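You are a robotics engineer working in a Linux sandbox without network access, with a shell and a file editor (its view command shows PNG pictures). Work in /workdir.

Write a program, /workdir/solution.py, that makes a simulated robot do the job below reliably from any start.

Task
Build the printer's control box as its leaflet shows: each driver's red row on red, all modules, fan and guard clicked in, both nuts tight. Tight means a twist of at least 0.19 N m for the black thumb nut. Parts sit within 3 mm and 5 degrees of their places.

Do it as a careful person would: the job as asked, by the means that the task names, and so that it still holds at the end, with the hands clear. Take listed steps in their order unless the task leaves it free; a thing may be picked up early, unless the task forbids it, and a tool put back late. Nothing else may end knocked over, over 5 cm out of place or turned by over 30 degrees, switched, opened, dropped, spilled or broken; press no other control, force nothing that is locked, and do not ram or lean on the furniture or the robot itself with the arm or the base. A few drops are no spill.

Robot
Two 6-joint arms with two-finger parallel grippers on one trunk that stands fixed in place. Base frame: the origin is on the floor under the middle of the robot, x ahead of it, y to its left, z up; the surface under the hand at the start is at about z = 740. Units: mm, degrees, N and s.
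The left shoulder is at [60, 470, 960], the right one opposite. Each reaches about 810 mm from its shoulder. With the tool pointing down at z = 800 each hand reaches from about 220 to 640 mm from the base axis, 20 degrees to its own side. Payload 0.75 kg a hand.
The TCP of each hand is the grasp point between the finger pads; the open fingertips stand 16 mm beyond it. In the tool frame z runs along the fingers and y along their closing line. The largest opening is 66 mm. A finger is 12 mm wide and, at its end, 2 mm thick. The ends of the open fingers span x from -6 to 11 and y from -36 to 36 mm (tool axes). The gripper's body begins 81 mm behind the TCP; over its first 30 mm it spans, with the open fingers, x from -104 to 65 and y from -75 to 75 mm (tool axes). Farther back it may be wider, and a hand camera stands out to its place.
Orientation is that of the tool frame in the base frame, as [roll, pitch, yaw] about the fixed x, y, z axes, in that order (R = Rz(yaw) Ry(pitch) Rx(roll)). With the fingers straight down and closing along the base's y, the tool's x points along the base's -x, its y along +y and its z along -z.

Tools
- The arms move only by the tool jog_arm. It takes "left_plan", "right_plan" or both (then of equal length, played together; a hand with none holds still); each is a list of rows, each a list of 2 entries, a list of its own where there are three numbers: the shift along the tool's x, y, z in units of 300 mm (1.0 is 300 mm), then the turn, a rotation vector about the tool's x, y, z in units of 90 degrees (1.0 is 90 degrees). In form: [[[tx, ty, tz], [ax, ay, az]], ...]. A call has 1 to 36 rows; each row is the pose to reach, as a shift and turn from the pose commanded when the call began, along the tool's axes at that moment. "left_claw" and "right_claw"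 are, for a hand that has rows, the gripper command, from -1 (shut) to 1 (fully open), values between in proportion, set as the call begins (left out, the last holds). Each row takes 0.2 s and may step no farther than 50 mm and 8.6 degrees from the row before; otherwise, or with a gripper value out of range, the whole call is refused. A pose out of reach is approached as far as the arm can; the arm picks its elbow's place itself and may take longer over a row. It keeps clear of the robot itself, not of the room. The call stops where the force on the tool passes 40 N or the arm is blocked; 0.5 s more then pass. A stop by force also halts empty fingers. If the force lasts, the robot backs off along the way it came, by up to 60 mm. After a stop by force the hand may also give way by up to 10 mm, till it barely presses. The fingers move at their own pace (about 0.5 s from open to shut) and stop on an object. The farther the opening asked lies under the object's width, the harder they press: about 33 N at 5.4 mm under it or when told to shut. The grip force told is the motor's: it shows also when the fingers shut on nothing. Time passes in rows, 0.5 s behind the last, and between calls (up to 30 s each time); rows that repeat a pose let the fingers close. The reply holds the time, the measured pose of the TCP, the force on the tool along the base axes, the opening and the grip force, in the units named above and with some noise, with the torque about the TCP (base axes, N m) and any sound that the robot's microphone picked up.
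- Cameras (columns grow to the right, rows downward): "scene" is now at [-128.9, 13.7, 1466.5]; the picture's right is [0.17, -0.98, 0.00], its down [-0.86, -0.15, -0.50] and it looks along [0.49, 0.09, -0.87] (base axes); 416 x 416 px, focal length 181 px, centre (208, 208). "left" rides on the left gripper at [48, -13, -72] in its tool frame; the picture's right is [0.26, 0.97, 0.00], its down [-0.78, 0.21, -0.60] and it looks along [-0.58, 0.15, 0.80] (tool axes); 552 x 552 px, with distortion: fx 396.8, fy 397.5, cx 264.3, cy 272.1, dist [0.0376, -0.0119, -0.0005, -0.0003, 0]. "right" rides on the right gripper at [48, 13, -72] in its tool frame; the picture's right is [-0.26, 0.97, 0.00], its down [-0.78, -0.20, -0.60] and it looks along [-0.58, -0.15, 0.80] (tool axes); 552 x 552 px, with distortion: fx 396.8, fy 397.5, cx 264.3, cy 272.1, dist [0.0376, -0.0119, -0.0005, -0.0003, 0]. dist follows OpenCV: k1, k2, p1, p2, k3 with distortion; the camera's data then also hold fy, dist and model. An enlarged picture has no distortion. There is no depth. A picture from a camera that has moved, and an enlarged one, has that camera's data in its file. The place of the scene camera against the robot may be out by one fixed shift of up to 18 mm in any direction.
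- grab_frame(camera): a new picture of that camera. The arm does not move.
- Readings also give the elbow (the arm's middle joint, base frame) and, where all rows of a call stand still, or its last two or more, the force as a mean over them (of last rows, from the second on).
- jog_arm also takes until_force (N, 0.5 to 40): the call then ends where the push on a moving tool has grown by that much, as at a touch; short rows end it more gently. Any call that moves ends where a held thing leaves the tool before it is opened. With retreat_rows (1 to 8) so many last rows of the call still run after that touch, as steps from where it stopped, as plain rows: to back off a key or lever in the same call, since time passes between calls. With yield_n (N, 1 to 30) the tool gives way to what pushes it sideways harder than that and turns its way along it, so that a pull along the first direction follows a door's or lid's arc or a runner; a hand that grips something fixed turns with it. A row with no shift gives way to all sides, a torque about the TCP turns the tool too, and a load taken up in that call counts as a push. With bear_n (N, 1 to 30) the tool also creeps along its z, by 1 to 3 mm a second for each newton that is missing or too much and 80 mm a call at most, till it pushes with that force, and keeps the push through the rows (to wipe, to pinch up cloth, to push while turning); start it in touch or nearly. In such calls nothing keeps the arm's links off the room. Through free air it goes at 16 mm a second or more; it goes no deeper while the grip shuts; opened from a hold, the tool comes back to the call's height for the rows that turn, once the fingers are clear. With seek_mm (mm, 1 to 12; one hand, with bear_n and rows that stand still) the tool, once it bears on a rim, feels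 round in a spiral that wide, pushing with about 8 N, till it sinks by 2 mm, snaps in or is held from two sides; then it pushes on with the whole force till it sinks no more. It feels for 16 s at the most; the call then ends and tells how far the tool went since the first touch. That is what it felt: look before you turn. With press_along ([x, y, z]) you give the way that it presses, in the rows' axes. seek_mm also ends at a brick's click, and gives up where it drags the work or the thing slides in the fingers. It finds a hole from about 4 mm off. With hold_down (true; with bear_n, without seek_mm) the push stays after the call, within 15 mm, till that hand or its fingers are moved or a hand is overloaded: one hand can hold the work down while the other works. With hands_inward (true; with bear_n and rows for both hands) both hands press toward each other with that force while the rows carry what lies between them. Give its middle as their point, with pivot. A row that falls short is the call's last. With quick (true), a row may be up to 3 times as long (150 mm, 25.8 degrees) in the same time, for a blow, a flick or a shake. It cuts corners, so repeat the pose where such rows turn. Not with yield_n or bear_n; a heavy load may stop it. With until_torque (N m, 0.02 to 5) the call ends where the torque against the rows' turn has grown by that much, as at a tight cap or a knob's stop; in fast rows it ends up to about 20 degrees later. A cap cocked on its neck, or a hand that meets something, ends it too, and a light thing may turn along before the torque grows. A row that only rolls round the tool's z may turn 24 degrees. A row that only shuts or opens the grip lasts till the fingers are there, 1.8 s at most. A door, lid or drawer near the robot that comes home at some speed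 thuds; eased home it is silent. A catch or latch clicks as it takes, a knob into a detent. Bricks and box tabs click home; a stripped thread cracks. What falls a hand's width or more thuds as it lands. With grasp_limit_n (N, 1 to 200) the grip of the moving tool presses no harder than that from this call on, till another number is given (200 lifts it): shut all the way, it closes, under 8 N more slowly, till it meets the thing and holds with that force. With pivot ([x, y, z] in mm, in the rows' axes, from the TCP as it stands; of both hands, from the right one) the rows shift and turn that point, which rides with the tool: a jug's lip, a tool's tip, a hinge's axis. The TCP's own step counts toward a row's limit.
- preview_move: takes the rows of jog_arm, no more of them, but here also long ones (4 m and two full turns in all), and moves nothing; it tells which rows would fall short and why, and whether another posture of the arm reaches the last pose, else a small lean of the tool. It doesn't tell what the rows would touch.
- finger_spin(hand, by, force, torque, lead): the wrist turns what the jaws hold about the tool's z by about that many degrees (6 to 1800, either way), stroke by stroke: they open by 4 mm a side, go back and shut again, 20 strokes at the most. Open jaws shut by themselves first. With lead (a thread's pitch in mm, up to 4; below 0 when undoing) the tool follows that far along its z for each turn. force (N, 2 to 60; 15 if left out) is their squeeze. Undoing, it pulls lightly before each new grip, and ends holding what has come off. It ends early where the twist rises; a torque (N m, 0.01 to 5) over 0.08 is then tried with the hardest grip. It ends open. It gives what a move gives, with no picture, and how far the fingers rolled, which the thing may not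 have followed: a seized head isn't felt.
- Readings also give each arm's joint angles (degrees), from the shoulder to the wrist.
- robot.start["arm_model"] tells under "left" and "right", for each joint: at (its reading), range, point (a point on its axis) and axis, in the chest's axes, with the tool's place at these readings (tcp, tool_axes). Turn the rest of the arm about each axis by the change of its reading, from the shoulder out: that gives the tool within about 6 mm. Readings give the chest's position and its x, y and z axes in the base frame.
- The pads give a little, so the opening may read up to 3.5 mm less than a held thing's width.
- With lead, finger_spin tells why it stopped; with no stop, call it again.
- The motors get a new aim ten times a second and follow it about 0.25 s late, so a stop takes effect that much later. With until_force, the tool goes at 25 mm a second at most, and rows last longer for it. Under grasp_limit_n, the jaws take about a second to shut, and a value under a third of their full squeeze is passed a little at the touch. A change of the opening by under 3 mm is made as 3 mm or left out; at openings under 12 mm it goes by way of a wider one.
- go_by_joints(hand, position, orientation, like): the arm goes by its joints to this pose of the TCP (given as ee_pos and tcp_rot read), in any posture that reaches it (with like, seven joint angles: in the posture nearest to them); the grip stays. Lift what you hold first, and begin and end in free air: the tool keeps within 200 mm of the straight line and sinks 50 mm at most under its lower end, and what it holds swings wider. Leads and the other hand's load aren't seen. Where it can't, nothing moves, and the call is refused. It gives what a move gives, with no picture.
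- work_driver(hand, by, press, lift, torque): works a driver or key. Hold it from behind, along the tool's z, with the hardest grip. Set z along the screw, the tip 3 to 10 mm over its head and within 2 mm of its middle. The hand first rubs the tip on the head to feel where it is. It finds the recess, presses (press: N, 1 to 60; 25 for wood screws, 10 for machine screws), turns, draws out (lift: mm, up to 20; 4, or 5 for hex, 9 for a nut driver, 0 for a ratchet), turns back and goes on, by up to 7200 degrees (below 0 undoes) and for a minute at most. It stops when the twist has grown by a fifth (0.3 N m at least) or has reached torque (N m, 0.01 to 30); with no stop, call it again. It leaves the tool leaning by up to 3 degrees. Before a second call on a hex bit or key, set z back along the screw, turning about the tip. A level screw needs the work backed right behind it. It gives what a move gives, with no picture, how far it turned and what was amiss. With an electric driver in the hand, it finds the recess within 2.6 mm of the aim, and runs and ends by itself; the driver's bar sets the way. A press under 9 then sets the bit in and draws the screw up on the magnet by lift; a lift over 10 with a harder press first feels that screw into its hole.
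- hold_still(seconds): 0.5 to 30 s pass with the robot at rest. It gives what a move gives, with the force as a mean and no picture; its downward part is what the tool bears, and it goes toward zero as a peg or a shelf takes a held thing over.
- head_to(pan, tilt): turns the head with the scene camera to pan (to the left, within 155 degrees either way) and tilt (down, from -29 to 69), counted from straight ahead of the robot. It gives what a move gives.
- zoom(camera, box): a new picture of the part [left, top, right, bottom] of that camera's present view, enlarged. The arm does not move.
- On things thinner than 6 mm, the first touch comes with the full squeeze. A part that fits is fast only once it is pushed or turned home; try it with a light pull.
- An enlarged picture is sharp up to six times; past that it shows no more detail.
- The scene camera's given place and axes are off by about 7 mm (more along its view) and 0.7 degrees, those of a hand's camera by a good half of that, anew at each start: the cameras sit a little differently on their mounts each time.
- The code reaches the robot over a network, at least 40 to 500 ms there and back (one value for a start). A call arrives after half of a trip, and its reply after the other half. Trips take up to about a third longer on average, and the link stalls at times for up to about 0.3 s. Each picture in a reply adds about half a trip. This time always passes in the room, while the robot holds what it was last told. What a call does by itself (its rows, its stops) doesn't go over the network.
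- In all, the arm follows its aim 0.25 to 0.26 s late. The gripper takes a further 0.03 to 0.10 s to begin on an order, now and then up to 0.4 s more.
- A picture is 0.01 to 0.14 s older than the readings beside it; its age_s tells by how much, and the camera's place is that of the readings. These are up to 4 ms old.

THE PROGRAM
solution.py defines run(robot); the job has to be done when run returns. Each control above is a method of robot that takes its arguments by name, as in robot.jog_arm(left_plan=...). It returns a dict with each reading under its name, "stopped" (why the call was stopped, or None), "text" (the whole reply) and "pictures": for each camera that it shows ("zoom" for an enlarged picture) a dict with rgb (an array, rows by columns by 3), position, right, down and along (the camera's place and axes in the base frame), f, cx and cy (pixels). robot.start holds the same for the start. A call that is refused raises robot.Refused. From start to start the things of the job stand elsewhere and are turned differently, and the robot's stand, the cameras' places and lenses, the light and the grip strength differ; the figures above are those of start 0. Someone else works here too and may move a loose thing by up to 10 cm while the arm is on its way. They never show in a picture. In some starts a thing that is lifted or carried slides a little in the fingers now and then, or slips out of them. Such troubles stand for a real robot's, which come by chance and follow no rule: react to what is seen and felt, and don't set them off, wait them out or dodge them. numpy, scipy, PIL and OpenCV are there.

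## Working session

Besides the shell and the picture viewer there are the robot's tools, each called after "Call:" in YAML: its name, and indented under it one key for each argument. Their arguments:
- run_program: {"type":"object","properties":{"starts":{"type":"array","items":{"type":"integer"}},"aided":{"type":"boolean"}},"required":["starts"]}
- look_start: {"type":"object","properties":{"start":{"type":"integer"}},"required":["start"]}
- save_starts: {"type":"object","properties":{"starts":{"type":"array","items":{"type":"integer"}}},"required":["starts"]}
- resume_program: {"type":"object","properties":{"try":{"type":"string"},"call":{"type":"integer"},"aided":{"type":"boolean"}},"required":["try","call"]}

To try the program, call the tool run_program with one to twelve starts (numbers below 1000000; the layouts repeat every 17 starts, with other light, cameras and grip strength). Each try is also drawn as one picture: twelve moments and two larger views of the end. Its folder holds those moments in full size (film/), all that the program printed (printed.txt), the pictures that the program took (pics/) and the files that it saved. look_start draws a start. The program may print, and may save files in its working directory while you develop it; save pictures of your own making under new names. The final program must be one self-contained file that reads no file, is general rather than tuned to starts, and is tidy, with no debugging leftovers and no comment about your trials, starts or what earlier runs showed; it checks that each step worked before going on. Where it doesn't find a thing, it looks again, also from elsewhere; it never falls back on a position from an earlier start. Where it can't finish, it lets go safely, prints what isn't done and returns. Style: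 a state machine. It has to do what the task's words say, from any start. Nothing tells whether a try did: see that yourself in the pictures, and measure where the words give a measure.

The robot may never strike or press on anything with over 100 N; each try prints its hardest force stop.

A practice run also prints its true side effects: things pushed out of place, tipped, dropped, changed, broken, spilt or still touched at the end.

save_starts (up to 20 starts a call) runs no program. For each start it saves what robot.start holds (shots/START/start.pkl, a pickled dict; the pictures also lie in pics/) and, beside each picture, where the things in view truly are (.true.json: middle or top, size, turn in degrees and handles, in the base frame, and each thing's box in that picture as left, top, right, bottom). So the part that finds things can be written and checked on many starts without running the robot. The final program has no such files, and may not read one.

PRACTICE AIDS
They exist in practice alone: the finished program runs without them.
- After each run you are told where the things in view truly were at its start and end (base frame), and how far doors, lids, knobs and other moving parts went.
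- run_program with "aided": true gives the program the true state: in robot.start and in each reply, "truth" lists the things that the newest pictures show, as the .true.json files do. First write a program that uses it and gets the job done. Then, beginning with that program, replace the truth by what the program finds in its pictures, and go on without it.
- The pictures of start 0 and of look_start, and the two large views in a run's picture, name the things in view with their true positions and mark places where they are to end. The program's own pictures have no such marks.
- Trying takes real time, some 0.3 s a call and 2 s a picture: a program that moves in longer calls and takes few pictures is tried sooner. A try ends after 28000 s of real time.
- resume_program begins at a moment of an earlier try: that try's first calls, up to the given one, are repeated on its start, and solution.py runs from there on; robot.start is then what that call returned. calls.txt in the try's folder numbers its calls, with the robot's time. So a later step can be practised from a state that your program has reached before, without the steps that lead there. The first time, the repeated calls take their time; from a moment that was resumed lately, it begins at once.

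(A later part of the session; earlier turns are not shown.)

```bash
cd /workdir && cat src/d_vision.py src/e_fingers.py
```

```text
# ---------------------------------------------------------------- fitting models to pictures

TONES = np.array([[0.33, 0.33, 0.33], [0.7, -0.7, 0.0], [-0.35, -0.35, 0.7]], 'f4').T


class Picture:
    """A picture without distortion, from a camera at the pose `at`."""

    def __init__(self, data, at):
        self.f, self.centre, self.at = data['f'], np.array([data['cx'], data['cy']]) - 0.5, at
        self.rgb = data['rgb']
        self.size = self.rgb.shape[0]
        self.tones = self.rgb.astype('f4') @ TONES
        self.clear = np.ones(self.rgb.shape[:2], np.uint8)
        self.reliefs = {}

    def within(self, frame):
        """The same picture for poses that are given in this frame."""
        other = copy.copy(self)
        other.at = inv(frame) @ self.at
        return other

    def project(self, T, points):
        X = apply(inv(self.at) @ T, points)
        return X[:, :2] / np.maximum(X[:, 2:], 1.0) * self.f + self.centre

    def rays(self, pixels):
        return np.c_[(pixels - self.centre) / self.f, np.ones(len(pixels))] @ self.at[:3, :3].T

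    def shows(self, pixels, margin=3):
        inside = ((pixels > margin) & (pixels < self.size - 1 - margin)).all(1)
        cell = np.clip(pixels, 0, self.size - 1).astype(int)
        return inside & (self.clear[cell[:, 1], cell[:, 0]] > 0)

    def trace(self, things, pixels):
        """Depth, colour and index of the thing (a shape with its pose) that each pixel should show."""
        rays = self.rays(pixels)
        depth, colour = np.full(len(rays), np.inf), np.tile(np.array(WOOD, float), (len(rays), 1))
        index = np.full(len(rays), -1)
        for k, (shape, T) in enumerate(things):
            d, c = shape.cast(apply(inv(T), self.at[:3, 3]), rays @ T[:3, :3])
            nearer = d < depth
            depth[nearer], colour[nearer], index[nearer] = d[nearer], c[nearer], k
        return depth, colour, index

    def motion(self, T, points):
        """How the points' pixels move with a step of T (see nudged): an N x 2 x 6 array."""
        arm = points @ T[:3, :3].T
        X = (arm + T[:3, 3] - self.at[:3, 3]) @ self.at[:3, :3]
        lens = np.zeros((len(X), 2, 3))
        lens[:, 0, 0] = lens[:, 1, 1] = 1
        lens[:, :, 2] = -X[:, :2] / X[:, 2:]
        lens = lens @ self.at[:3, :3].T * (self.f / X[:, 2])[:, None, None]
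        return np.concatenate([lens, np.cross(arm[:, None], lens) * np.pi / 180], axis=2)

    def outline(self, shape, T):
        """The box (left, top, right, bottom) that holds the shape's image."""
        pixels = self.project(T, shape.corners().reshape(-1, 3))
        return np.r_[pixels.min(0), pixels.max(0)]

    def hide(self, T, points, margin):
        """Leave out the convex patch that the points span, and margin pixels round it."""
        hull = cv2.convexHull(np.clip(self.project(T, points), -20000, 20000).astype(np.int32))
        cv2.fillConvexPoly(self.clear, hull, 0)
        cv2.polylines(self.clear, [hull], True, 0, 2 * int(margin) + 1)
        self.reliefs = {}

    def relief(self, factor, width):
        if (factor, width) not in self.reliefs:
            size = self.size // factor
            crop = slice(0, size * factor)
            tones = cv2.resize(self.tones[crop, crop], (size, size), interpolation=cv2.INTER_AREA)
            clear = cv2.resize(self.clear[crop, crop] * 255, (size, size), interpolation=cv2.INTER_AREA) > 250
            self.reliefs[factor, width] = relief(tones, clear, width)
        return self.reliefs[factor, width]


def relief(tones, clear, width):
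    """Local contrast, levelled so that no bright spot outweighs the rest."""
    weight = clear.astype('f4')[..., None]
    tones = tones * weight

    def mean(sigma):
        return cv2.GaussianBlur(tones, (0, 0), sigma) / (cv2.GaussianBlur(weight, (0, 0), sigma)[..., None] + 1e-3)

    detail = (mean(0.8) - mean(width)) * weight
    return detail / np.sqrt((detail ** 2).sum(2, keepdims=True) + 12.0 ** 2)


def sketch(pic, things, factor, width, beyond=0):
    """The relief that the first thing should give in the shrunk picture, with its corner and 3-D points."""
    shape, T = things[0]
    size = pic.size // factor
    box = (pic.outline(shape, T) / factor + (-6, -6, 7, 7)).astype(int)
    left, top, right, bottom = np.clip(box, -beyond, size + beyond)
    if right - left < 14 or bottom - top < 14:
        return None
    rows, columns = np.mgrid[top:bottom, left:right]
    pixels = (np.c_[columns.ravel(), rows.ravel()] + 0.5) * factor - 0.5
    depth, colour, index = pic.trace(things, pixels)
    own = (index == 0).reshape(rows.shape)
    if own.sum() < 30:
        return None
    points = apply(inv(T), pic.at[:3, 3] + pic.rays(pixels) * np.where(index == 0, depth, 0)[:, None])
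    near = cv2.dilate(own.astype(np.uint8), np.ones((9, 9), np.uint8))
    tones = colour.astype('f4').reshape(*rows.shape, 3) @ TONES
    return relief(tones, np.ones_like(own), width) * near[..., None], np.array([left, top]), points.reshape(*rows.shape, 3), own


def solve_points(pic, T, points, pixels, prior, noise):
    """The pose near the prior (pose, spreads) that lays the points on the pixels."""
    for scale in (6, 3, 1.5, 1, 1):
        miss = pixels - pic.project(T, points)
        weight = 1 / (1 + (miss ** 2).sum(1) / (scale * noise) ** 2) / noise ** 2
        J = pic.motion(T, points)
        stiffness = np.diag(1 / np.asarray(prior[1], float) ** 2)
        T = nudged(T, np.linalg.solve(np.einsum('nki,n,nkj->ij', J, weight, J) + stiffness,
                                      np.einsum('nki,n,nk->i', J, weight, miss) + stiffness @ between(T, prior[0])))
    return T


def slide_match(pic, things, spread, reach, turns=(0,), sizes=(1,), detail=100):
    """Slide the first thing's sketch over the picture, by up to reach pixels.  Gives its pose and the likeness."""
    shape, T = things[0]
    box = pic.outline(shape, T)
    factor = int(np.clip(round(max(box[2:] - box[:2]) / detail), 1, 4))
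    steps = int(min(reach, pic.size) / factor) + 1
    drawn = sketch(pic, things, factor, 4.0, min(steps, 40))
    if drawn is None:
        return T, 0.0
    pattern, corner, points, own = drawn
    seen = pic.relief(factor, 4.0)
    pad = steps + 41
    seen = cv2.copyMakeBorder(seen, pad, pad, pad, pad, cv2.BORDER_CONSTANT)
    height, width = own.shape
    left, top = corner + pad - steps
    window = seen[top:top + height + 2 * steps, left:left + width + 2 * steps]
    best = (-1.0, None)
    for turn in turns:
        for size in sizes:
            warp = cv2.getRotationMatrix2D((width / 2, height / 2), turn, size)
            warped = cv2.warpAffine(pattern, warp, (width, height))
            _, score, _, where = cv2.minMaxLoc(cv2.matchTemplate(window, warped, cv2.TM_CCORR))
            score /= np.sqrt((warped ** 2).sum() * (pattern ** 2).sum()) + 1e-6
            if score > best[0]:
                warp[:, 2] += corner + where - steps
                best = (score, warp)
    rows, columns = np.nonzero(own)
    some = np.linspace(0, len(rows) - 1, 40).astype(int)
    pixels = (np.c_[columns[some], rows[some], np.ones(40)] @ best[1].T + 0.5) * factor - 0.5
    chosen = points[rows[some], columns[some]]
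    start = nudged(T, np.r_[np.diff(pic.rays(np.array([pic.project(T, chosen).mean(0), pixels.mean(0)])), axis=0)[0]
                            * (inv(pic.at) @ T)[2, 3], 0, 0, 0])
    return solve_points(pic, start, chosen, pixels, (T, spread), 4.0 * factor), best[0]


def patch_match(pic, things, prior, factor, steps=5):
    """Refine the first thing's pose by sliding small patches of its sketch."""
    T = things[0][1]
    drawn = sketch(pic, things, factor, 3.0)
    if drawn is None:
        return T
    pattern, corner, points, own = drawn
    seen = cv2.copyMakeBorder(pic.relief(factor, 3.0), steps, steps, steps, steps, cv2.BORDER_CONSTANT)
    half = 10
    marks, pixels = [], []
    strength = cv2.cornerMinEigenVal(np.abs(pattern).sum(2) + pattern[..., 0] + pattern[..., 1], 9) * own
    for _ in range(60):
        _, peak, _, (column, row) = cv2.minMaxLoc(strength)
        if peak < 1e-3:
            break
        cv2.circle(strength, (column, row), 8, 0, -1)
        top, left = max(row - half, 0), max(column - half, 0)
        patch = pattern[top:row + half + 1, left:column + half + 1]
        y, x = top + corner[1], left + corner[0]
        window = seen[y:y + patch.shape[0] + 2 * steps, x:x + patch.shape[1] + 2 * steps]
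        _, score, _, where = cv2.minMaxLoc(cv2.matchTemplate(window, patch, cv2.TM_CCORR_NORMED))
        if score > 0.45:
            marks.append(points[row, column])
            pixels.append((corner + (column, row) + where - steps + 0.5) * factor - 0.5)
    if len(marks) < 4:
        return T
    return solve_points(pic, T, np.array(marks), np.array(pixels), prior, 0.8 * factor)


def visible_edges(pic, things, spacing):
    """The first thing's visible edge points, their normals in the picture, and the change of tone across them."""
    shape, T = things[0]
    points, ways = shape.edge_points(apply(inv(T), pic.at[:3, 3]), spacing / pic.f)
    pixels = pic.project(T, points)
    keep = np.nonzero(pic.shows(pixels))[0]
    depth = pic.trace(things, pixels[keep])[0]
    keep = keep[depth > apply(inv(pic.at) @ T, points[keep])[:, 2] - 0.15]
    across = unit(pic.project(T, points[keep] + 0.1 * ways[keep]) - pixels[keep])[:, ::-1] * (1, -1)
    colour = pic.trace(things, np.vstack([pixels[keep] + 1.2 * across, pixels[keep] - 1.2 * across]))[1]
    change = (colour[:len(keep)] - colour[len(keep):]) @ TONES
    marked = np.linalg.norm(change, axis=1) > 12
    return points[keep[marked]], across[marked], unit(change[marked]), keep[marked]


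def edge_profiles(pic, pixels, across, change, reach):
    """Along each normal, the peaks of the expected change of tone: their offsets and strengths (0 to 1)."""
    offsets = np.arange(-reach - 1.0, reach + 1.01, 0.5)
    line = pixels[:, None] + offsets[:, None] * across[:, None]
    tones = 0
    for side in (-1.5, 0, 1.5):
        where = (line + side * across[:, None, ::-1] * (1, -1)).astype('f4')
        tones = tones + cv2.remap(pic.tones, where, None, cv2.INTER_CUBIC, borderMode=cv2.BORDER_REPLICATE) / 3
    slope = (tones[:, 3:] - tones[:, :-3]) / 1.5
    rise = np.einsum('nkc,nc->nk', slope, change)
    size = np.linalg.norm(slope, axis=2) + 1e-6
    value = np.maximum(rise, 0) * np.sqrt(np.clip(rise / size, 0, 1))
    before, here, after = value[:, :-2], value[:, 1:-1], value[:, 2:]
    peak = (here > before) & (here >= after)
    where = offsets[1:-4] + 0.75 + 0.25 * (after - before) / np.maximum(2 * here - before - after, 1e-6) * peak
    return where, peak * here ** 2 / (here ** 2 + 5.0 ** 2)


def nearest_peaks(where, strength, expected, width):
    pick = np.argmax(strength * np.exp(-0.5 * ((where - expected[:, None]) / width) ** 2), axis=1)
    rows = np.arange(len(pick))
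    miss = where[rows, pick] - expected
    return miss, strength[rows, pick] / (1 + (miss / width) ** 2) ** 2


def edge_fit(pics, things, prior, reaches=(6, 3)):
    """Fit the first thing's edges.  Gives its pose, the share of edges found and the pose's stiffness."""
    shape, T = things[0]
    base = np.diag(1 / np.asarray(prior[1], float) ** 2)
    stiffness, share = base, 0.0
    for reach in reaches:
        rows = []
        for pic in pics:
            box = np.clip(pic.outline(shape, T), 0, pic.size)
            spacing = np.clip(max(box[2:] - box[:2]) / 50, 3, 8)
            points, across, change, _ = visible_edges(pic, [(shape, T)] + list(things[1:]), spacing)
            if len(points):
                rows.append((np.einsum('nk,nki->ni', across, pic.motion(T, points)),
                             *edge_profiles(pic, pic.project(T, points), across, change, reach)))
        if sum(len(row[0]) for row in rows) < 12:
            return T, 0.0, base
        J, where, strength = (np.vstack(part) for part in zip(*rows))
        step, trust = np.zeros(6), min(1.0, 150 / len(J))
        for width in np.geomspace(0.6 * reach, 0.8, 6):
            miss, weight = nearest_peaks(where, strength, J @ step, width)
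            stiffness = J.T @ (J * weight[:, None]) * trust + base
            step += np.linalg.solve(stiffness, J.T @ (weight * miss) * trust + base @ (between(T, prior[0]) - step))
        miss, weight = nearest_peaks(where, strength, J @ step, 1.5)
        T, share = nudged(T, step), weight.mean()
    return T, share, stiffness


def locate(pic, things, doubt, spread):
    """Fit the first thing, which may lie doubt mm from its given pose.  Gives its pose and the share of edges found."""
    shape, T = things[0]
    prior, others = (T, spread), list(things[1:])
    reach = doubt * pic.f / norm(T[:3, 3] - pic.at[:3, 3])
    if reach > 14:
        turn = min(2 * spread[5], 9)
        T, _ = slide_match(pic, things, spread, reach, (-turn, -turn / 2, 0, turn / 2, turn), (0.94, 1, 1.06))
    if reach > 5:
        box = np.clip(pic.outline(shape, T), 0, pic.size)
        factor = int(np.clip(max(box[2:] - box[:2]) / 130, 1, 3))
        for factor in (factor, max(factor - 1, 1 + (factor > 1))):
            T = patch_match(pic, [(shape, T)] + others, prior, factor)
    return edge_fit([pic], [(shape, T)] + others, prior)[:2]


# ---------------------------------------------------------------- the fingers as their own camera sees them

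MOUNTS = {'left': pose((48.2, -12.7, -73.9), rot((-31.16, -23.98, 72.44))),
          'right': pose((48.2, 13.3, -73.9), rot((-25.69, -33.37, 100.8)))}
TIP_X, TIP_Z = 2.1, 16.0
# Corners of a finger in the tool frame, with y counted outward from its pad.
TIP_FRONT, TIP_BACK, TIP_OUTER = (7.03, -0.06, 16), (-2.85, 0, 16.4), (7.03, 2.44, 16)
SHANK_OUTER, SHANK_BACK = (15.17, 19.65, -24), (-17.21, 3.95, -24)
BLADE = np.array([TIP_FRONT, TIP_BACK, TIP_OUTER, (-2.85, 2.5, 16.4), (17, 4.5, -33), (17, 23.5, -33), (-28, 6.5, -54), (-28, 25, -54)])
KNUCKLE = np.array([(x, y, z) for x, z in ((17, -33), (29, -41), (35, -52), (34, -61), (-28, -54)) for y in (4.5 - (z + 33) / 12, 28)])


def finger(points, side, gap):
    return np.asarray(points, float) * (1, side, 1) + (0, side * gap / 2, 0)


def hide_fingers(pic, tool, gap):
    for side in (-1, 1):
        for piece in (BLADE, KNUCKLE):
            pic.hide(tool, finger(piece, side, gap), 2 + pic.f / 300)


def finger_edges(gap):
    """Points on the fingers' outlines, the outlines' directions, and the way into the finger."""
    points, ways, inward = [], [], []
    for side in (-1, 1):
        for a, b, count, way_in in ((TIP_FRONT, TIP_BACK, 8, (0, 1, -1)), (TIP_BACK, SHANK_BACK, 16, (1, 1, 0)),
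                                    (TIP_OUTER, SHANK_OUTER, 16, (-1, -1, 0))):
            a, b = finger([a, b], side, gap)
            points += list(a + (b - a) * np.linspace(0.1, 0.9, count)[:, None])
            ways += [unit(b - a)] * count
            inward += [np.multiply(way_in, (1, side, 1))] * count
    return np.array(points), np.array(ways), np.array(inward)


def fit_mount(shots, nominal):
    """The camera's pose on the tool, from (picture data, opening) pairs; and the share of edges found."""
    pics = [(Picture(data, nominal), gap) for data, gap in shots]
    base = np.diag(1 / np.array([4, 4, 4, 0.4, 0.4, 0.4]) ** 2)
    brighter = unit((1, 0.1, -0.15))
    to_camera = nominal[:3, 3]
    frame = start = pose(to_camera)
    for reach in (40, 24, 12, 5, 3):
        rows = []
        for pic, gap in pics:
            points, ways, inward = finger_edges(gap)
            points = points - to_camera
            pixels = pic.project(frame, points)
            across = unit(pic.project(frame, points + 0.1 * ways) - pixels)[:, ::-1] * (1, -1)
            across *= -np.sign(((pic.project(frame, points + 0.1 * inward) - pixels) * across).sum(1))[:, None]
            where, strength = edge_profiles(pic, pixels, across, np.tile(brighter, (len(pixels), 1)), reach)
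            inner = cv2.remap(pic.tones[..., 0], (pixels[:, None] + (where[..., None] - 3) * across[:, None]).astype('f4'), None, cv2.INTER_LINEAR)
            rows.append((np.einsum('nk,nki->ni', across, pic.motion(frame, points)), where,
                         strength * pic.shows(pixels)[:, None] / (1 + (inner / 70) ** 4)))
        J, where, strength = (np.vstack(part) for part in zip(*rows))
        step = np.zeros(6)
        for width in np.geomspace(0.7 * reach, 1.0, 10):
            miss, weight = nearest_peaks(where, strength, J @ step, width)
            step += np.linalg.solve(J.T @ (J * weight[:, None]) + base, J.T @ (weight * miss) + base @ (between(frame, start) - step))
        frame = nudged(frame, step)
    return start @ inv(frame) @ nominal, nearest_peaks(where, strength, J @ step, 1.5)[1].mean()
```

```bash
cd /workdir && cat src/f_arm.py src/g_survey.py
```

```text
# ---------------------------------------------------------------- the arms

JOINTS = [0, 1, 3, 4, 5, 6]
REACH, HAND_LENGTH = 600.0, 200.0
TIP = np.array([TIP_X, 0.0, TIP_Z])
# How far the joints' zeros, the arm's foot and the fingers may lie from where they are read.
DOUBTS = np.r_[1.5, 1, 1, 3, 3, 3, 6, 6, 2, 0.3, 0.3, 2, 1, 2, 0.3, 0.3, 0.3]
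# The joints' springs, in N m for a degree.
SPRINGS = np.array([2.0, 2.3, 4.0, 1.0, 1.0, 0.5])


class Trouble(Exception):
    """Something went other than planned."""


def tool_axes(yaw, tilt=0.0):
    """The tool pointing down, leaning by tilt toward the compass direction yaw."""
    return rot((0, 0, yaw)) @ rot((0, -tilt, 0)) @ np.diag([-1.0, 1.0, -1.0])


class Linkage:
    """The joints of one arm, as their readings place the tool."""

    def __init__(self, model, chest):
        self.points = np.array(model['point'])[JOINTS] + chest
        self.axes = unit(np.array(model['axis'])[JOINTS])
        self.zero = np.array(model['at'])[JOINTS]
        self.low, self.high = np.array(model['range'])[JOINTS].T
        self.tool = pose(model['tcp'] + chest, Rotation.from_matrix(np.transpose(model['tool_axes'])).as_matrix())

    def chain(self, q):
        """The tool's pose, and a point on each joint's axis with the axis."""
        T, points, axes = np.eye(4), [], []
        for point, axis, R in zip(self.points, self.axes, rot(self.axes * (q - self.zero)[:, None])):
            points.append(T[:3, :3] @ point + T[:3, 3])
            axes.append(T[:3, :3] @ axis)
            T = T @ pose(point - R @ point, R)
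        return T @ self.tool, np.array(points), np.array(axes)

    def place(self, q):
        return self.chain(q)[0]

    def rates(self, q):
        """The tool's pose, and its step for a degree of each joint."""
        T, points, axes = self.chain(q)
        return T, np.vstack([np.cross(axes, T[:3, 3] - points).T * np.pi / 180, axes.T])

    def solve(self, target, q):
        for _ in range(30):
            T, J = self.rates(q)
            miss = between(T, target)
            if norm(miss) < 0.005:
                break
            step = np.linalg.solve(J.T @ J + 1e-3 * np.eye(6), J.T @ miss)
            q = q + step * min(1.0, 25 / np.abs(step).max())
        return q


class Arm:
    """One arm with its camera.  Poses are those of the true tool, as far as the calibration knows it."""

    def __init__(self, robot, name):
        self.robot, self.name, self.side = robot, name, 1 if name == 'left' else -1
        self.linkage = Linkage(robot.start['arm_model'][name], np.array(robot.start['chest position']))
        self.shoulder = self.linkage.points[1]
        self.errors, self.mount = np.zeros(len(DOUBTS)), MOUNTS[name]
        self.read(robot.start)
        self.aim = self.linkage.place(self.q)

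    def read(self, reply):
        name = self.name
        reading = pose(reply[name + '_ee_pos'], Rotation.from_euler('xyz', reply[name + '_tcp_rot'], degrees=True).as_matrix())
        self.q = self.linkage.solve(reading, np.array(reply[name + '_joint angles'])[JOINTS])
        self.gap, self.force = reply[name + '_finger_gap'], np.array(reply[name + '_force'])
        self.reply = reply

    def ends(self, errors):
        """The corrections at the arm's foot and at its fingers."""
        return (nudged(pose(self.shoulder), np.r_[errors[6:11], 0]) @ pose(-self.shoulder), nudged(np.eye(4), errors[11:]))

    def true(self, q, errors):
        foot, fingers = self.ends(errors)
        return foot @ self.linkage.place(q + errors[:6]) @ fingers

    @property
    def tool(self):
        return self.true(self.q, self.errors)

    def joints(self, target, near):
        foot, fingers = self.ends(self.errors)
        reading = inv(foot) @ target @ inv(fingers)
        wrist = apply(reading, (0, 0, -HAND_LENGTH)) - self.shoulder
        reading[:3, 3] -= unit(wrist) * max(norm(wrist) - REACH - 3, 0)
        return self.linkage.solve(reading, near + self.errors[:6]) - self.errors[:6]

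    def stretch(self, target):
        """The distance from the shoulder to the wrist, with the tool at the target."""
        foot, fingers = self.ends(self.errors)
        return norm(apply(inv(foot) @ target @ inv(fingers), (0, 0, -HAND_LENGTH)) - self.shoulder)

    def bearing(self, point):
        return np.degrees(np.arctan2(point[1] - self.shoulder[1], point[0] - self.shoulder[0]))

    def slack(self, q):
        """Gravity and friction keep each joint off its aim: the middle and half the width of that band."""
        T, points, axes = self.linkage.chain(q)
        elbow, hand = (np.array([points[2], apply(T, (0, 0, -160))]) - self.shoulder) @ np.cross(axes[1], UP)
        load = 0.0076 * elbow + 0.012 * hand
        low = np.array([-0.2, -0.35 - 0.3 * load, -0.8, -0.15, -0.25, -0.2])
        high = np.array([0.2, 0.3 - 0.075 * load, 0.15, 0.15, 0.25, 0.2])
        return (high + low) / 2, (high - low) / 2

    def lean(self):
        """Where each joint's aim lies in its band, from -1 to 1."""
        middle, half = self.slack(self.q)
        return np.clip((self.linkage.solve(self.aim, self.q) - self.q - middle) / half, -1, 1)

    def anchor(self, lean):
        """Take the aim to lie at these places in the bands."""
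        middle, half = self.slack(self.q)
        self.aim = self.linkage.place(self.q + middle + lean * half)

    def call(self, control, **options):
        """Use a control that leaves the aim unknown."""
        self.read(getattr(self.robot, control)(**options))
        self.anchor(0.0)
        return self.reply

    def jog(self, aims, claw=None):
        """Send the aims as rows."""
        path, last = [], self.aim
        for aim in aims:
            step = between(last, aim)
            count = int(max(norm(step[:3]) / 49, norm(step[3:]) / 8.4)) + 1
            path += [nudged(last, step * (k + 1) / count) for k in range(count)]
            last = aim
        options = {} if claw is None else {self.name + '_claw': float(np.clip(claw / 33 - 1, -1, 1))}
        for first in range(0, len(path), 36):
            steps = [inv(self.aim) @ aim for aim in path[first:first + 36]]
            rows = [[(step[:3, 3] / 300).tolist(), (rotvec(step) / 90).tolist()] for step in steps]
            self.read(self.robot.jog_arm(**{self.name + '_plan': rows}, **options))
            self.aim = self.aim @ steps[-1]
            if self.reply['stopped']:
                self.anchor(0.0)
                raise Trouble(f'the {self.name} arm was stopped: {self.reply["stopped"]}')

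    def claw(self, gap):
        self.jog([self.aim] * 2, gap)

    def move(self, target, pace=40.0, claw=None):
        """Go to the target along a straight line, at about pace mm a row."""
        start, q, lean = self.tool, self.q, self.lean()
        step = between(start, target)
        count = int(1.3 * max(norm(step[:3]) / pace, norm(step[3:]) * 6 / pace)) + 1
        before, aims = self.q, []
        for share in np.arange(1, count + 1) / count:
            last, q = q, self.joints(nudged(start, step * share * share * (3 - 2 * share)), q)
            lean = np.clip(lean + (q - last) / 0.15, -1, 1)
            middle, half = self.slack(q)
            aims.append(self.linkage.place(q + middle + lean * half))
        self.jog(aims + aims[-1:] * (count > 2), claw)
        self.anchor(np.where(((self.q - before) * lean > 0.7) & (np.abs(self.q - q) < 3), lean, self.lean()))

    def settle(self, target, point=TIP, within=0.35, height=1.5):
        """Bring a point of the tool to where the target has it, closely sideways and roughly in height."""
        boost, last = 1.0, None
        for _ in range(14):
            miss = apply(target, point) - apply(self.tool, point)
            askew = norm(between(self.tool, target)[3:])
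            if norm(miss[:2]) < within and abs(miss[2]) < height and askew < 0.9:
                return
            if norm(miss[:2]) > 2.5 or miss[2] > height or miss[2] < -2 * height or askew >= 0.9:
                self.move(target, 10)
                boost, last = 1.0, None
            else:
                boost = min(2 * boost, 4) if last is not None and miss[:2] @ last > 0.6 * last @ last else 1.0
                last = miss[:2]
                self.jog([shift(*(0.85 * boost * miss[:2]), min(miss[2] + height / 2, 0)) @ self.aim])

    def bear(self, target, push, rows=3):
        """Aim at the target so that, held back there, the tool pushes with this force (base axes)."""
        q = self.joints(target, self.q)
        middle, half = self.slack(q)
        torque = np.degrees(self.linkage.rates(q)[1][:3].T @ push) / 1000
        lean = np.clip(self.lean() + (q - self.q) / 0.15 + torque, -1, 1)
        step = between(self.aim, self.linkage.place(q + middle + lean * half + torque / SPRINGS))
        self.jog([nudged(self.aim, step * (k + 1) / rows) for k in range(rows)])

    def shot(self):
        return self.robot.zoom(camera=self.name, box=[0, 0, 552, 552])['pictures']['zoom']

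    def picture(self):
        reply = self.robot.zoom(camera=self.name, box=[0, 0, 552, 552])
        if self.name + '_ee_pos' in reply:
            self.read(reply)
        pic = Picture(reply['pictures']['zoom'], self.tool @ self.mount)
        hide_fingers(pic, self.tool, self.gap)
        return pic

    def viewpoint(self, point, heading, tilt, distance):
        """The pose from which the camera has the point just ahead of the fingertips."""
        R = tool_axes(heading, tilt)
        sight = unit(np.array([TIP_X + 16, 0, TIP_Z]) - self.mount[:3, 3])
        return pose(point - R @ (self.mount[:3, 3] + distance * sight), R)


def calibrate(arms, sightings):
    """Fit the arms' errors and the things' places to the sightings: (arm, joints, thing, its pose in the tool frame)."""
    things = list(dict.fromkeys(thing for _, _, thing, _ in sightings))
    count = len(DOUBTS) * len(arms)

    def unpack(x):
        places = {thing: thing.pose @ flat(a, b, 0, yaw) for thing, (a, b, yaw) in zip(things, x[count:].reshape(-1, 3))}
        return dict(zip(arms, x[:count].reshape(len(arms), -1))), places

    def misfit(x):
        errors, places = unpack(x)
        misses = [between(places[thing], arm.true(q, errors[arm]) @ seen) / (0.5, 0.5, 0.5, 0.25, 0.25, 0.15)
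                  for arm, q, thing, seen in sightings]
        return np.r_[np.ravel(misses), x / np.r_[np.tile(DOUBTS, len(arms)), np.tile((8, 8, 2), len(things))]]

    start = np.r_[np.ravel([arm.errors for arm in arms]), np.zeros(3 * len(things))]
    errors, places = unpack(least_squares(misfit, start, loss='soft_l1', xtol=1e-3, max_nfev=10).x)
    for arm in arms:
        arm.errors = errors[arm]
    return places


# ---------------------------------------------------------------- the table as the head camera sees it

NEAR, FAR, RIGHT, LEFT = 190.0, 730.0, -350.0, 480.0


def camera_pose(data):
    axes = np.column_stack([data['right'], data['down'], data['along']])
    return pose(data['position'], Rotation.from_matrix(axes).as_matrix())


def top_view(pics):
    """The pictures of one camera as a single one that looks straight down, with a pixel for each mm of table."""
    x, y, z = pics[0].at[:3, 3]
    size = 960
    data = {'f': z - TABLE, 'cx': LEFT + 60 - y, 'cy': FAR + 190 - x, 'rgb': np.zeros((size, size, 3), np.uint8)}
    at = pose((x, y, z), [[0, -1, 0], [-1, 0, 0], [0, 0, -1]])
    rows, columns = np.mgrid[:size, :size]
    ground = at[:3, 3] + data['f'] * Picture(data, at).rays(np.c_[columns.ravel(), rows.ravel()])
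    total, count = np.zeros((size, size, 3), 'f4'), np.zeros((size, size, 1), 'f4')
    for pic in pics:
        where = pic.project(np.eye(4), ground).reshape(size, size, 2).astype('f4')
        weight = np.maximum(np.minimum(where - 1, pic.size - 2 - where).min(2, keepdims=True), 0) ** 2
        total += weight * cv2.remap(pic.rgb, where, None, cv2.INTER_CUBIC)
        count += weight
    view = Picture(dict(data, rgb=(total / (count + 1e-6)).astype(np.uint8)), at)
    view.clear = (count[..., 0] > 0).astype(np.uint8)
    return view


def colour_match(pic, things):
    """How well the hue and the brightness of the first thing agree with the picture, from 0 to 1."""
    box = np.clip(pic.outline(*things[0]), 0, pic.size)
    pixels = np.stack(np.meshgrid(np.linspace(box[0], box[2], 30), np.linspace(box[1], box[3], 30)), 2).reshape(-1, 2)
    pixels = pixels[pic.shows(pixels)]
    _, colour, index = pic.trace(things, pixels)
    if (index == 0).sum() < 10:
        return 0.0
    seen = pic.rgb[pixels[:, 1].round().astype(int), pixels[:, 0].round().astype(int)]
    ratio = np.log(seen[index == 0].mean(0) + 20) - np.log(colour[index == 0].mean(0) + 20)
    return float(np.exp(-0.5 * (((ratio - ratio.mean()) ** 2).sum() / 0.3 ** 2 + (ratio.mean() + 0.25) ** 2 / 0.5 ** 2)))


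def search(view, shape, attitudes):
    """The best place for the shape in the top view, in any of the attitudes (poses over the origin), and its merit."""
    level = (500, 500, 0.1, 0.1, 0.1, 30)
    found = []
    for x in np.linspace(NEAR, FAR, 5)[1::2]:
        for y in np.linspace(RIGHT, LEFT, 7)[1::2]:
            for attitude in attitudes:
                found.append(slide_match(view, [(shape, shift(x, y) @ attitude)], level, 140, detail=40))
    best, tried = (None, 0.0), []
    for T, _ in sorted(found, key=lambda entry: -entry[1]):
        if len(tried) >= 6 or any(norm(between(T, other) / (15, 15, 1, 20, 20, 20)) < 1 for other in tried):
            continue
        tried.append(T)
        T, _ = slide_match(view, [(shape, T)], level, 15, np.arange(-9, 10, 3))
        T, share, _ = edge_fit([view], [(shape, T)], (T, (10, 10, 0.1, 0.1, 0.1, 10)), (4, 2))
        _, likeness = slide_match(view, [(shape, T)], level, 1)
        merit = (share * max(likeness, 0) * colour_match(view, [(shape, T)])) ** (1 / 3)
        DBG.append((T, share, likeness, colour_match(view, [(shape, T)]), merit))
        if merit > best[1]:
            best = (T, merit)
    return best
DBG=[]
```

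```bash
cd /workdir && cat hooks.py x5_base.py x6.py x7.py vs.py dev.py
```

```text
# ======== development hooks (not part of the final program)
import pickle,io,os,sys,time
np.set_printoptions(precision=2,suppress=True,linewidth=200)
SHOTS=[]; CALLS=[0]
class Counting:
    def __init__(s,r): s.__dict__['r']=r
    def __getattr__(s,k):
        v=getattr(s.r,k)
        if k in('start','Refused') or not callable(v): return v
        def f(**a):
            CALLS[0]+=1; r=v(**a)
            extra=[l for l in r['text'].split('\n') if not l.startswith(('time_s','left_','right_','chest','head pan','left joints','right joints'))]
            if k!='zoom' and extra: print('   <%d %s>'%(CALLS[0],k),' | '.join(extra)[:400])
            if 'truth' in r: TRUTH[:]=r['truth']
            return r
        return f
TRUTH=[]
def draw(pic,things,im=None,col=(0,255,255)):
    if im is None: im=pic.rgb.copy(); im[pic.clear==0,2]|=48
    try:
        P=visible_edges(pic,things,4)[0]
        for u in pic.project(things[0][1],P): im[int(round(u[1])),int(round(u[0]))]=col
    except Exception as e: pass
    return im
def keep(im,text=''):
    im=np.ascontiguousarray(im); cv2.putText(im,'%d c%d %s'%(len(SHOTS),CALLS[0],text),(3,14),0,.5,(255,255,0),1)
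    cv2.imwrite('v%03d.jpg'%len(SHOTS),im[...,::-1],[1,93]); SHOTS.append(1); return len(SHOTS)-1
_locate=locate
def locate(pic,things,doubt,spread,*a,**k):
    T,s=_locate(pic,things,doubt,spread,*a,**k)
    n=keep(draw(pic,[(things[0][0],T)]+list(things[1:])),'%.2f'%s)
    if VERBOSE: print('   v%d locate share %.2f moved'%(n,s),between(things[0][1],T))
    return T,s
VERBOSE=True
_GL={}
def _globals():
    if not _GL:
        for k,m in enumerate(MODULES): _GL['m%d'%k]=m
        _GL['DRIVER']=DRIVER
        for k,v in list(globals().items()):
            if isinstance(v,type) and v.__module__==__name__: _GL['c'+k]=v
    return _GL
def save_state(job,name):
    class P(pickle.Pickler):
        def persistent_id(s,o):
            if isinstance(o,Counting): return 'robot'
            for k,v in _globals().items():
                if o is v: return k
    with open('state_%s_%d.pkl'%(name,CALLS[0]),'wb') as f: P(f).dump((job,CALLS[0]))
    print('== state',name,'at call',CALLS[0])
def load_state(path,robot):
    class U(pickle.Unpickler):
        def persistent_load(s,k): return robot if k=='robot' else _globals()[k]
    job,CALLS[0]=U(open(path,'rb')).load(); return job

class Thing:
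    def __init__(self, name, shape, yaws, height=0.0):
        self.name, self.shape, self.pose = name, shape, None
        self.attitudes = [flat(0, 0, TABLE + height, yaw) for yaw in yaws]

FACING = range(-135, -44, 15)
class Job:
    def __init__(self, robot):
        self.robot = robot
        self.left, self.right = self.arms = [Arm(robot, 'left'), Arm(robot, 'right')]
        self.hood, self.board = Thing('hood', hood_shape(), FACING), Thing('main board', board_shape(), FACING, 15.6)
        self.box, self.holder = Thing('base plate', plate_shape(), FACING), Thing('holder', holder_shape(), FACING)
        self.strip = Thing('strip', strip_shape(), range(0, 180, 15))
        self.fan, self.guard = Thing('fan', fan_shape(), range(0, 90, 15)), Thing('guard', guard_shape(), range(0, 90, 15))
        self.nuts = [Thing('nut', nut_shape(), [0]) for _ in range(2)]
        self.things = [self.hood, self.holder, self.box, self.board, self.strip, self.fan, self.guard] + self.nuts

    def overview(self):
        data = self.robot.grab_frame(camera='scene')['pictures']['scene']
        whole = Picture(data, camera_pose(data))
        pics = []
        for x in (370, 640):
            for y in (370, 150, -50, -250):
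                (u, v), = whole.project(np.eye(4), [(x, y, TABLE + 15)])
                half = 0.2 * whole.f
                data = self.robot.zoom(camera='scene', box=[int(u - half), int(v - half), int(u + half), int(v + half)])['pictures']['zoom']
                pics.append(Picture(data, camera_pose(data)))
        return top_view(pics)

    def survey(self):
        for arm in self.arms:
            arm.call('go_by_joints', hand=arm.name, position=[220, 520 * arm.side, 1080], orientation=[180, 0, 180])
        self.robot.head_to(pan=0, tilt=48)
        view = self.overview(); im=view.rgb.copy()
        for thing in self.things:
            thing.pose, merit = search(view, thing.shape, thing.attitudes)
            print(thing.name,thing.pose[:3,3],yaw_of(thing.pose),merit); draw(view,[(thing.shape,thing.pose)],im)
            for corners in thing.shape.corners():
                view.hide(thing.pose, corners, 1)
        keep(im)

    def park(self, arm):
        arm.move(shift(0,0,max(0,900-arm.tool[2,3]))@arm.tool)
        arm.move(pose((220, 520 * arm.side, 1080), tool_axes(0)))

    def calibrate(self):
        sightings = []
        for arm, own in ((self.left, self.board), (self.right, self.holder)):
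            shots = []
            for gap in (43, 23, 66):
                arm.claw(gap)
                shots.append((arm.shot(), arm.gap))
            arm.mount, share = fit_mount(shots, MOUNTS[arm.name]); print('mount',share,between(MOUNTS[arm.name],arm.mount),[s[1] for s in shots])
            for k, (thing, turn, tilt, distance) in enumerate(((own, 0, 0, 300), (own, -50, 0, 260), (own, 50, 10, 260), (own, 0, 30, 240), (own, -25, -10, 210),
                                                (own, 70, 0, 220), (own, -70, 15, 280), (own, 25, 20, 200),
                                                (self.box, 0, 25, 300), (self.box, 35, 10, 260), (self.box, -35, 15, 240))):
                point = thing.pose[:3, 3]
                arm.move(arm.viewpoint(point, arm.bearing(point) + turn, tilt, distance))
                rough = sum(s[0] is arm for s in sightings) < 3 or k==8
                T, share = locate(arm.picture(), [(thing.shape, thing.pose)], 45 if rough else 10, (30, 30, 30, 4, 4, 4))
                if share > 0.35:
                    sightings.append((arm, arm.q, thing, inv(arm.tool) @ T))
                if k in (0,2,7,10):
                    for thing, T in calibrate(self.arms, sightings).items():
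                        thing.pose = T
                    print(arm.errors)
            self.park(arm)
        for arm,q,thing,seen in sightings: print(arm.name,thing.name,between(thing.pose,arm.true(q,arm.errors)@seen))
        for t in self.things: print(t.name,t.pose[:3,3],yaw_of(t.pose))


def grip_at(point, heading, tilt):
    R = tool_axes(heading, tilt)
    return pose(np.asarray(point,float) - R @ TIP, R)
def up(z,T): return shift(0,0,z)@T
def look(arm,thing,doubt,others=(),pic=None):
    T,share=locate(pic or arm.picture(),[(thing.shape,thing.pose)]+list(others),doubt,(doubt,doubt,2,.6,.6,max(1,doubt/4)))
    if share>.3: thing.pose=T
    return share
def in_hand(arm,shape,held,pic=None):
    T,share=locate((pic or arm.picture()).within(arm.tool),[(shape,held)],2,(2,.7,2,1,3,2)); return T
def stat(arm,tag,T=None): print(tag,'c%d'%CALLS[0],'t',arm.reply['time_s'],'err',between(T,arm.tool) if T is not None else '','F',arm.force,'M',arm.reply[arm.name+'_torque'],'gap',arm.gap,arm.reply[arm.name+'_grip_force'])
def run(robot):
    job=load_state('/workdir/runs/013_start4/state_cal_72.pkl',Counting(robot)); A=job.left; B=job.board; P=job.box
    G=grip_at((1,-41.95,9),0,0); seat=shift(0,0,BOARD_TOP)
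    A.move(up(150,P.pose@seat@G)); look(A,P,5)
    A.move(up(90,P.pose@seat@G)); look(A,P,3)
    A.move(up(100,B.pose@G)); A.move(up(40,B.pose@G),claw=36); stat(A,'hover',up(40,B.pose@G)); look(A,B,4)
    A.move(up(16,B.pose@G),10); A.settle(up(16,B.pose@G)); stat(A,'hover',up(16,B.pose@G)); look(A,B,2)
    A.move(B.pose@G,6); stat(A,'down',B.pose@G); A.settle(B.pose@G); stat(A,'settled',B.pose@G)
    A.claw(0); stat(A,'closed',B.pose@G); held=in_hand(A,B.shape,inv(A.tool)@B.pose)
    A.move(up(15,A.tool),8); stat(A,'lift'); held=in_hand(A,B.shape,held)
    A.move(up(90,A.tool),20); held=in_hand(A,B.shape,held); print(between(inv(G),held))
    T=P.pose@seat@inv(held)
    A.move(up(100,T),25); held=in_hand(A,B.shape,held); look(A,P,2,[(B.shape,A.tool@held)])
    save_state(job,'over')
    T=P.pose@seat@inv(held); c=held[:3,3]
    A.move(up(62,T),8); stat(A,'above',up(62,T)); A.settle(up(62,T),c); stat(A,'settled',up(62,T)); held=in_hand(A,B.shape,held)
    for z in (56,53,50,45,35,20,10,3,0,-3):
        A.move(up(z,T),4); stat(A,z,up(z,T))
    held=in_hand(A,B.shape,held); print('board in plate',between(P.pose@seat,A.tool@held))
    T0=A.tool; goal=flat(295,50,740,-90)@inv(P.pose)@T0
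    for s in (.1,.4,.7,1):
        T=nudged(T0,s*between(T0,goal)); A.move(T,10); stat(A,'drag',T); held=in_hand(A,B.shape,held)
    B.pose=A.tool@held
    A.claw(36); A.move(up(100,A.tool),20); look(A,B,3); P.pose=B.pose@inv(seat)
    job.park(A); save_state(job,'board')
import sys,glob,cv2,numpy as np
run=sorted(glob.glob('/workdir/runs/%s*'%sys.argv[1]))[-1] if sys.argv[1]!='-' else sorted(glob.glob('/workdir/runs/*'))[-1]
cols,size=int(sys.argv[2]),int(sys.argv[3]); idx=[]
for a in sys.argv[4:]:
    idx+=list(range(int(a.split('-')[0]),int(a.split('-')[1])+1)) if '-' in a else [int(a)]
ims=[cv2.resize(cv2.imread('%s/v%03d.jpg'%(run,i)),(size,size),interpolation=cv2.INTER_AREA if size<552 else cv2.INTER_CUBIC) for i in idx if glob.glob('%s/v%03d.jpg'%(run,i))]
while len(ims)%cols: ims.append(ims[0]*0)
cv2.imwrite('/workdir/pics/m.png',np.vstack([np.hstack(ims[i:i+cols]) for i in range(0,len(ims),cols)]))
import pickle,glob,time,sys
for _f in sorted(glob.glob('/workdir/src/*.py')): exec(compile(open(_f).read(),_f,'exec'))
from pk import sheet
np.set_printoptions(precision=2,suppress=True,linewidth=170)
def rd(r,h): return pose(r[h+'_ee_pos'],Rotation.from_euler('xyz',r[h+'_tcp_rot'],degrees=True).as_matrix())
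def overlay(pic,things,scale=1,spacing=3,im=None,col=(0,255,255)):
    if im is None:
        im=pic.rgb.copy(); im[pic.clear==0]//=2; im[pic.clear==0,2]+=60
        im=cv2.resize(im,None,fx=scale,fy=scale,interpolation=cv2.INTER_CUBIC)
    P=visible_edges(pic,things,spacing)[0]
    for u in (pic.project(things[0][1],P)+.5)*scale-.5: im[int(round(u[1])),int(round(u[0]))]=col
    return im
```

```bash
cd /workdir && ls runs runs/014_start4 runs/014_start4/film && tail -n 45 runs/014_start4/printed.txt && tail -n 30 runs/014_start4/calls.txt | cut -c1-260
```

```text
runs:
002_start1
003_start0
004_start0
005_start0
006_start0
006_start1
006_start2
006_start3
006_start4
006_start5
006_start6
006_start7
006_start8
007_start10
007_start11
007_start12
007_start13
007_start14
007_start15
007_start16
007_start9
008_start4
009_start4
009_start5
010_start4
011_start4
012_start4
013_start4
014_start4

runs/014_start4:
calls.txt
film
film.png
pics
printed.txt
solution.py
state_board_149.pkl
state_over_109.pkl
v000.jpg
v001.jpg
v002.jpg
v003.jpg
v004.jpg
v005.jpg
v006.jpg
v007.jpg
v008.jpg
v009.jpg
v010.jpg
v011.jpg
v012.jpg
v013.jpg
v014.jpg
v015.jpg

runs/014_start4/film:
00_0s.png
01_23s.png
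02_39s.png
03_56s.png
04_74s.png
05_87s.png
06_106s.png
07_123s.png
08_148s.png
09_177s.png
10_198s.png
11_223s.png
   v0 locate share 0.62 moved [-0.5  -0.38 -0.23  0.32 -0.04  0.08]
   v1 locate share 0.53 moved [-0.13 -0.28  0.14  0.13  0.11 -0.1 ]
hover c78 t 149.2 err [-0.39 -2.18  2.43 -0.24 -0.08  0.3 ] F [ 2.3 -0.4  4.8] M [0.06, 0.23, -0.02] gap 36.1 0.1
   v2 locate share 0.73 moved [-0.16 -0.35 -0.16  0.19  0.14 -0.  ]
hover c94 t 162.4 err [ 0.98 -0.13  0.62  0.05 -0.03  0.28] F [-2.4 -0.6 -4.6] M [-0.1, -0.1, 0.03] gap 36.1 0.0
   v3 locate share 0.65 moved [ 0.05  0.3   0.05 -0.   -0.11  0.1 ]
down c96 t 164.5 err [-0.31  0.34  0.81 -0.05  0.14 -0.  ] F [ 2.3 -1.4  5.7] M [0.16, 0.29, -0.02] gap 36.1 0.2
settled c100 t 167.7 err [-0.24 -0.21 -0.96  0.15  0.06 -0.41] F [-1.4  1.  -4.9] M [0.03, 0.26, 0.01] gap 36.1 0.1
closed c101 t 168.8 err [ 0.81 -0.8  -0.71  0.19 -0.36 -0.3 ] F [ 2.5 -0.4  0. ] M [0.11, 0.37, 0.05] gap 15.0 33.2
   v4 locate share 0.57 moved [-0.64  0.99 -0.47 -0.33  0.09 -0.02]
lift c103 t 170.7 err  F [ -1.1   0.  -10.4] M [-0.1, -0.27, -0.07] gap 15.0 33.3
   v5 locate share 0.55 moved [ 0.    0.02  0.04 -0.04  0.07 -0.01]
   v6 locate share 0.58 moved [-0.01 -0.01 -0.02  0.02 -0.08  0.01]
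[ 0.31  0.04 -0.88  0.02 -0.11 -0.32]
   v7 locate share 0.53 moved [ 0.05 -0.01  0.02  0.03  0.05 -0.  ]
   v8 locate share 0.97 moved [ 0.21 -0.02 -0.01  0.   -0.    0.07]
== state over at call 109
above c110 t 179.7 err [ 0.24 -0.65 -1.08 -0.05 -0.15 -0.22] F [ 1.3 -1.6  3.7] M [0.24, 0.26, -0.04] gap 15.0 32.6
settled c124 t 190.8 err [-0.79  0.66 -0.53  0.08  0.25 -0.23] F [ 5.  -5.1  1.1] M [0.18, 0.3, 0.08] gap 15.0 33.3
   v9 locate share 0.53 moved [-0.01 -0.    0.03  0.02 -0.05 -0.  ]
56 c126 t 192.3 err [-0.97  0.78 -1.35 -0.04  0.17 -0.17] F [ 1.9 -1.9  3.9] M [0.15, 0.25, 0.03] gap 15.0 33.0
53 c127 t 193.1 err [-0.36  1.43 -3.21  0.46  0.23 -0.18] F [-11.9  14.5  -0.8] M [-0.13, 0.03, -0.01] gap 15.0 33.1
50 c128 t 194.1 err [ 0.2  -0.17 -2.04  0.04 -0.05  0.01] F [ 6.9 -6.5  0.7] M [0.32, 0.22, 0.0] gap 15.0 33.3
45 c129 t 194.9 err [-1.35  1.25 -1.76  0.24  0.14 -0.02] F [1.5 0.  2.5] M [0.13, 0.17, -0.04] gap 15.0 33.6
35 c130 t 196.3 err [-1.27  1.11 -2.74  0.23  0.26  0.02] F [-5.   5.3  1.8] M [-0.08, 0.02, 0.01] gap 15.0 33.0
20 c131 t 198.1 err [-1.53  1.46 -0.96  0.1   0.09 -0.05] F [ 2.1 -3.   3.7] M [0.26, 0.19, -0.08] gap 15.0 32.6
10 c132 t 199.7 err [-0.21  0.93 -0.2   0.31  0.36  0.42] F [-11.3  12.7   2.2] M [0.13, 0.22, -0.01] gap 15.0 33.2
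3 c133 t 201.1 err [-0.2   0.12  0.09 -0.15 -0.17 -0.02] F [ 3.2 -2.3  4.8] M [0.37, 0.29, 0.01] gap 15.0 33.3
0 c134 t 202.1 err [ 0.05 -0.04  2.87  0.18  0.1  -0.01] F [-9.2 12.1  9.1] M [0.26, 0.38, -0.03] gap 15.0 33.2
-3 c135 t 203.1 err [ 0.39 -0.17  4.98 -0.15 -0.17 -0.02] F [ 1.6 -0.8 17.9] M [0.63, 0.5, -0.07] gap 15.0 32.9
   v10 locate share 0.53 moved [ 0.2  -0.06 -0.34  0.09 -0.05 -0.08]
board in plate [ 0.42 -0.05  2.42 -0.24 -0.04  0.06]
drag c137 t 204.9 err [13.23  3.31  0.86 -0.86 -1.61  0.24] F [ 20.6 -13.9  -2.9] M [0.29, 0.32, -0.08] gap 15.0 33.3
   v11 locate share 0.52 moved [-0.26 -0.03  0.27  0.52  0.77  0.73]
drag c139 t 207.9 err [ 9.94  6.15  1.23  0.38 -0.62  1.22] F [17.8 -4.9 -0.1] M [0.16, -0.39, 0.03] gap 15.0 32.7
   v12 locate share 0.53 moved [-0.42  0.37 -1.29 -1.75 -0.9   0.78]
drag c141 t 210.8 err [-2.73 -2.05  1.06 -0.    0.25 -0.38] F [17.  -9.  -5.6] M [0.35, 0.15, -0.1] gap 15.0 33.0
   v13 locate share 0.52 moved [ 0.61  0.04 -0.15 -0.21  0.38 -0.57]
drag c143 t 213.2 err [ 0.4  -0.89  0.77  0.27  0.32 -0.11] F [15.5 -7.7 -2.7] M [0.23, -0.39, -0.05] gap 15.0 32.3
   v14 locate share 0.56 moved [-0.4  -0.06 -0.01  0.27 -0.02  0.93]
   v15 locate share 0.11 moved [-1.29  0.84 -0.31 -0.04  0.01  0.07]
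== state board at call 149
120 187.7 s jog_arm
121 188.4 s jog_arm
122 189.2 s jog_arm
123 190.0 s jog_arm
124 190.8 s jog_arm
125 190.9 s zoom
126 192.3 s jog_arm
127 193.1 s jog_arm
128 194.1 s jog_arm
129 194.9 s jog_arm
130 196.3 s jog_arm
131 198.1 s jog_arm
132 199.7 s jog_arm
133 201.1 s jog_arm
134 202.1 s jog_arm
135 203.1 s jog_arm
136 203.2 s zoom
137 204.9 s jog_arm
138 205.0 s zoom
139 207.9 s jog_arm
140 208.0 s zoom
141 210.8 s jog_arm
142 210.8 s zoom
143 213.2 s jog_arm
144 213.3 s zoom
145 214.8 s jog_arm
146 217.0 s jog_arm
147 217.1 s zoom
148 218.1 s jog_arm
149 222.6 s jog_arm
```

View /workdir/start0/pics/000_scene.png

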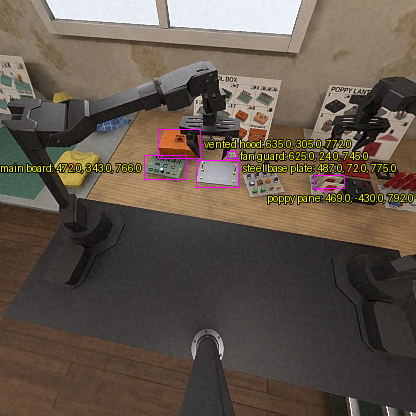

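```bash
cd /workdir && python vs.py 014 3 500 9 10 11 13 14 15
```

```text
(no output)
```

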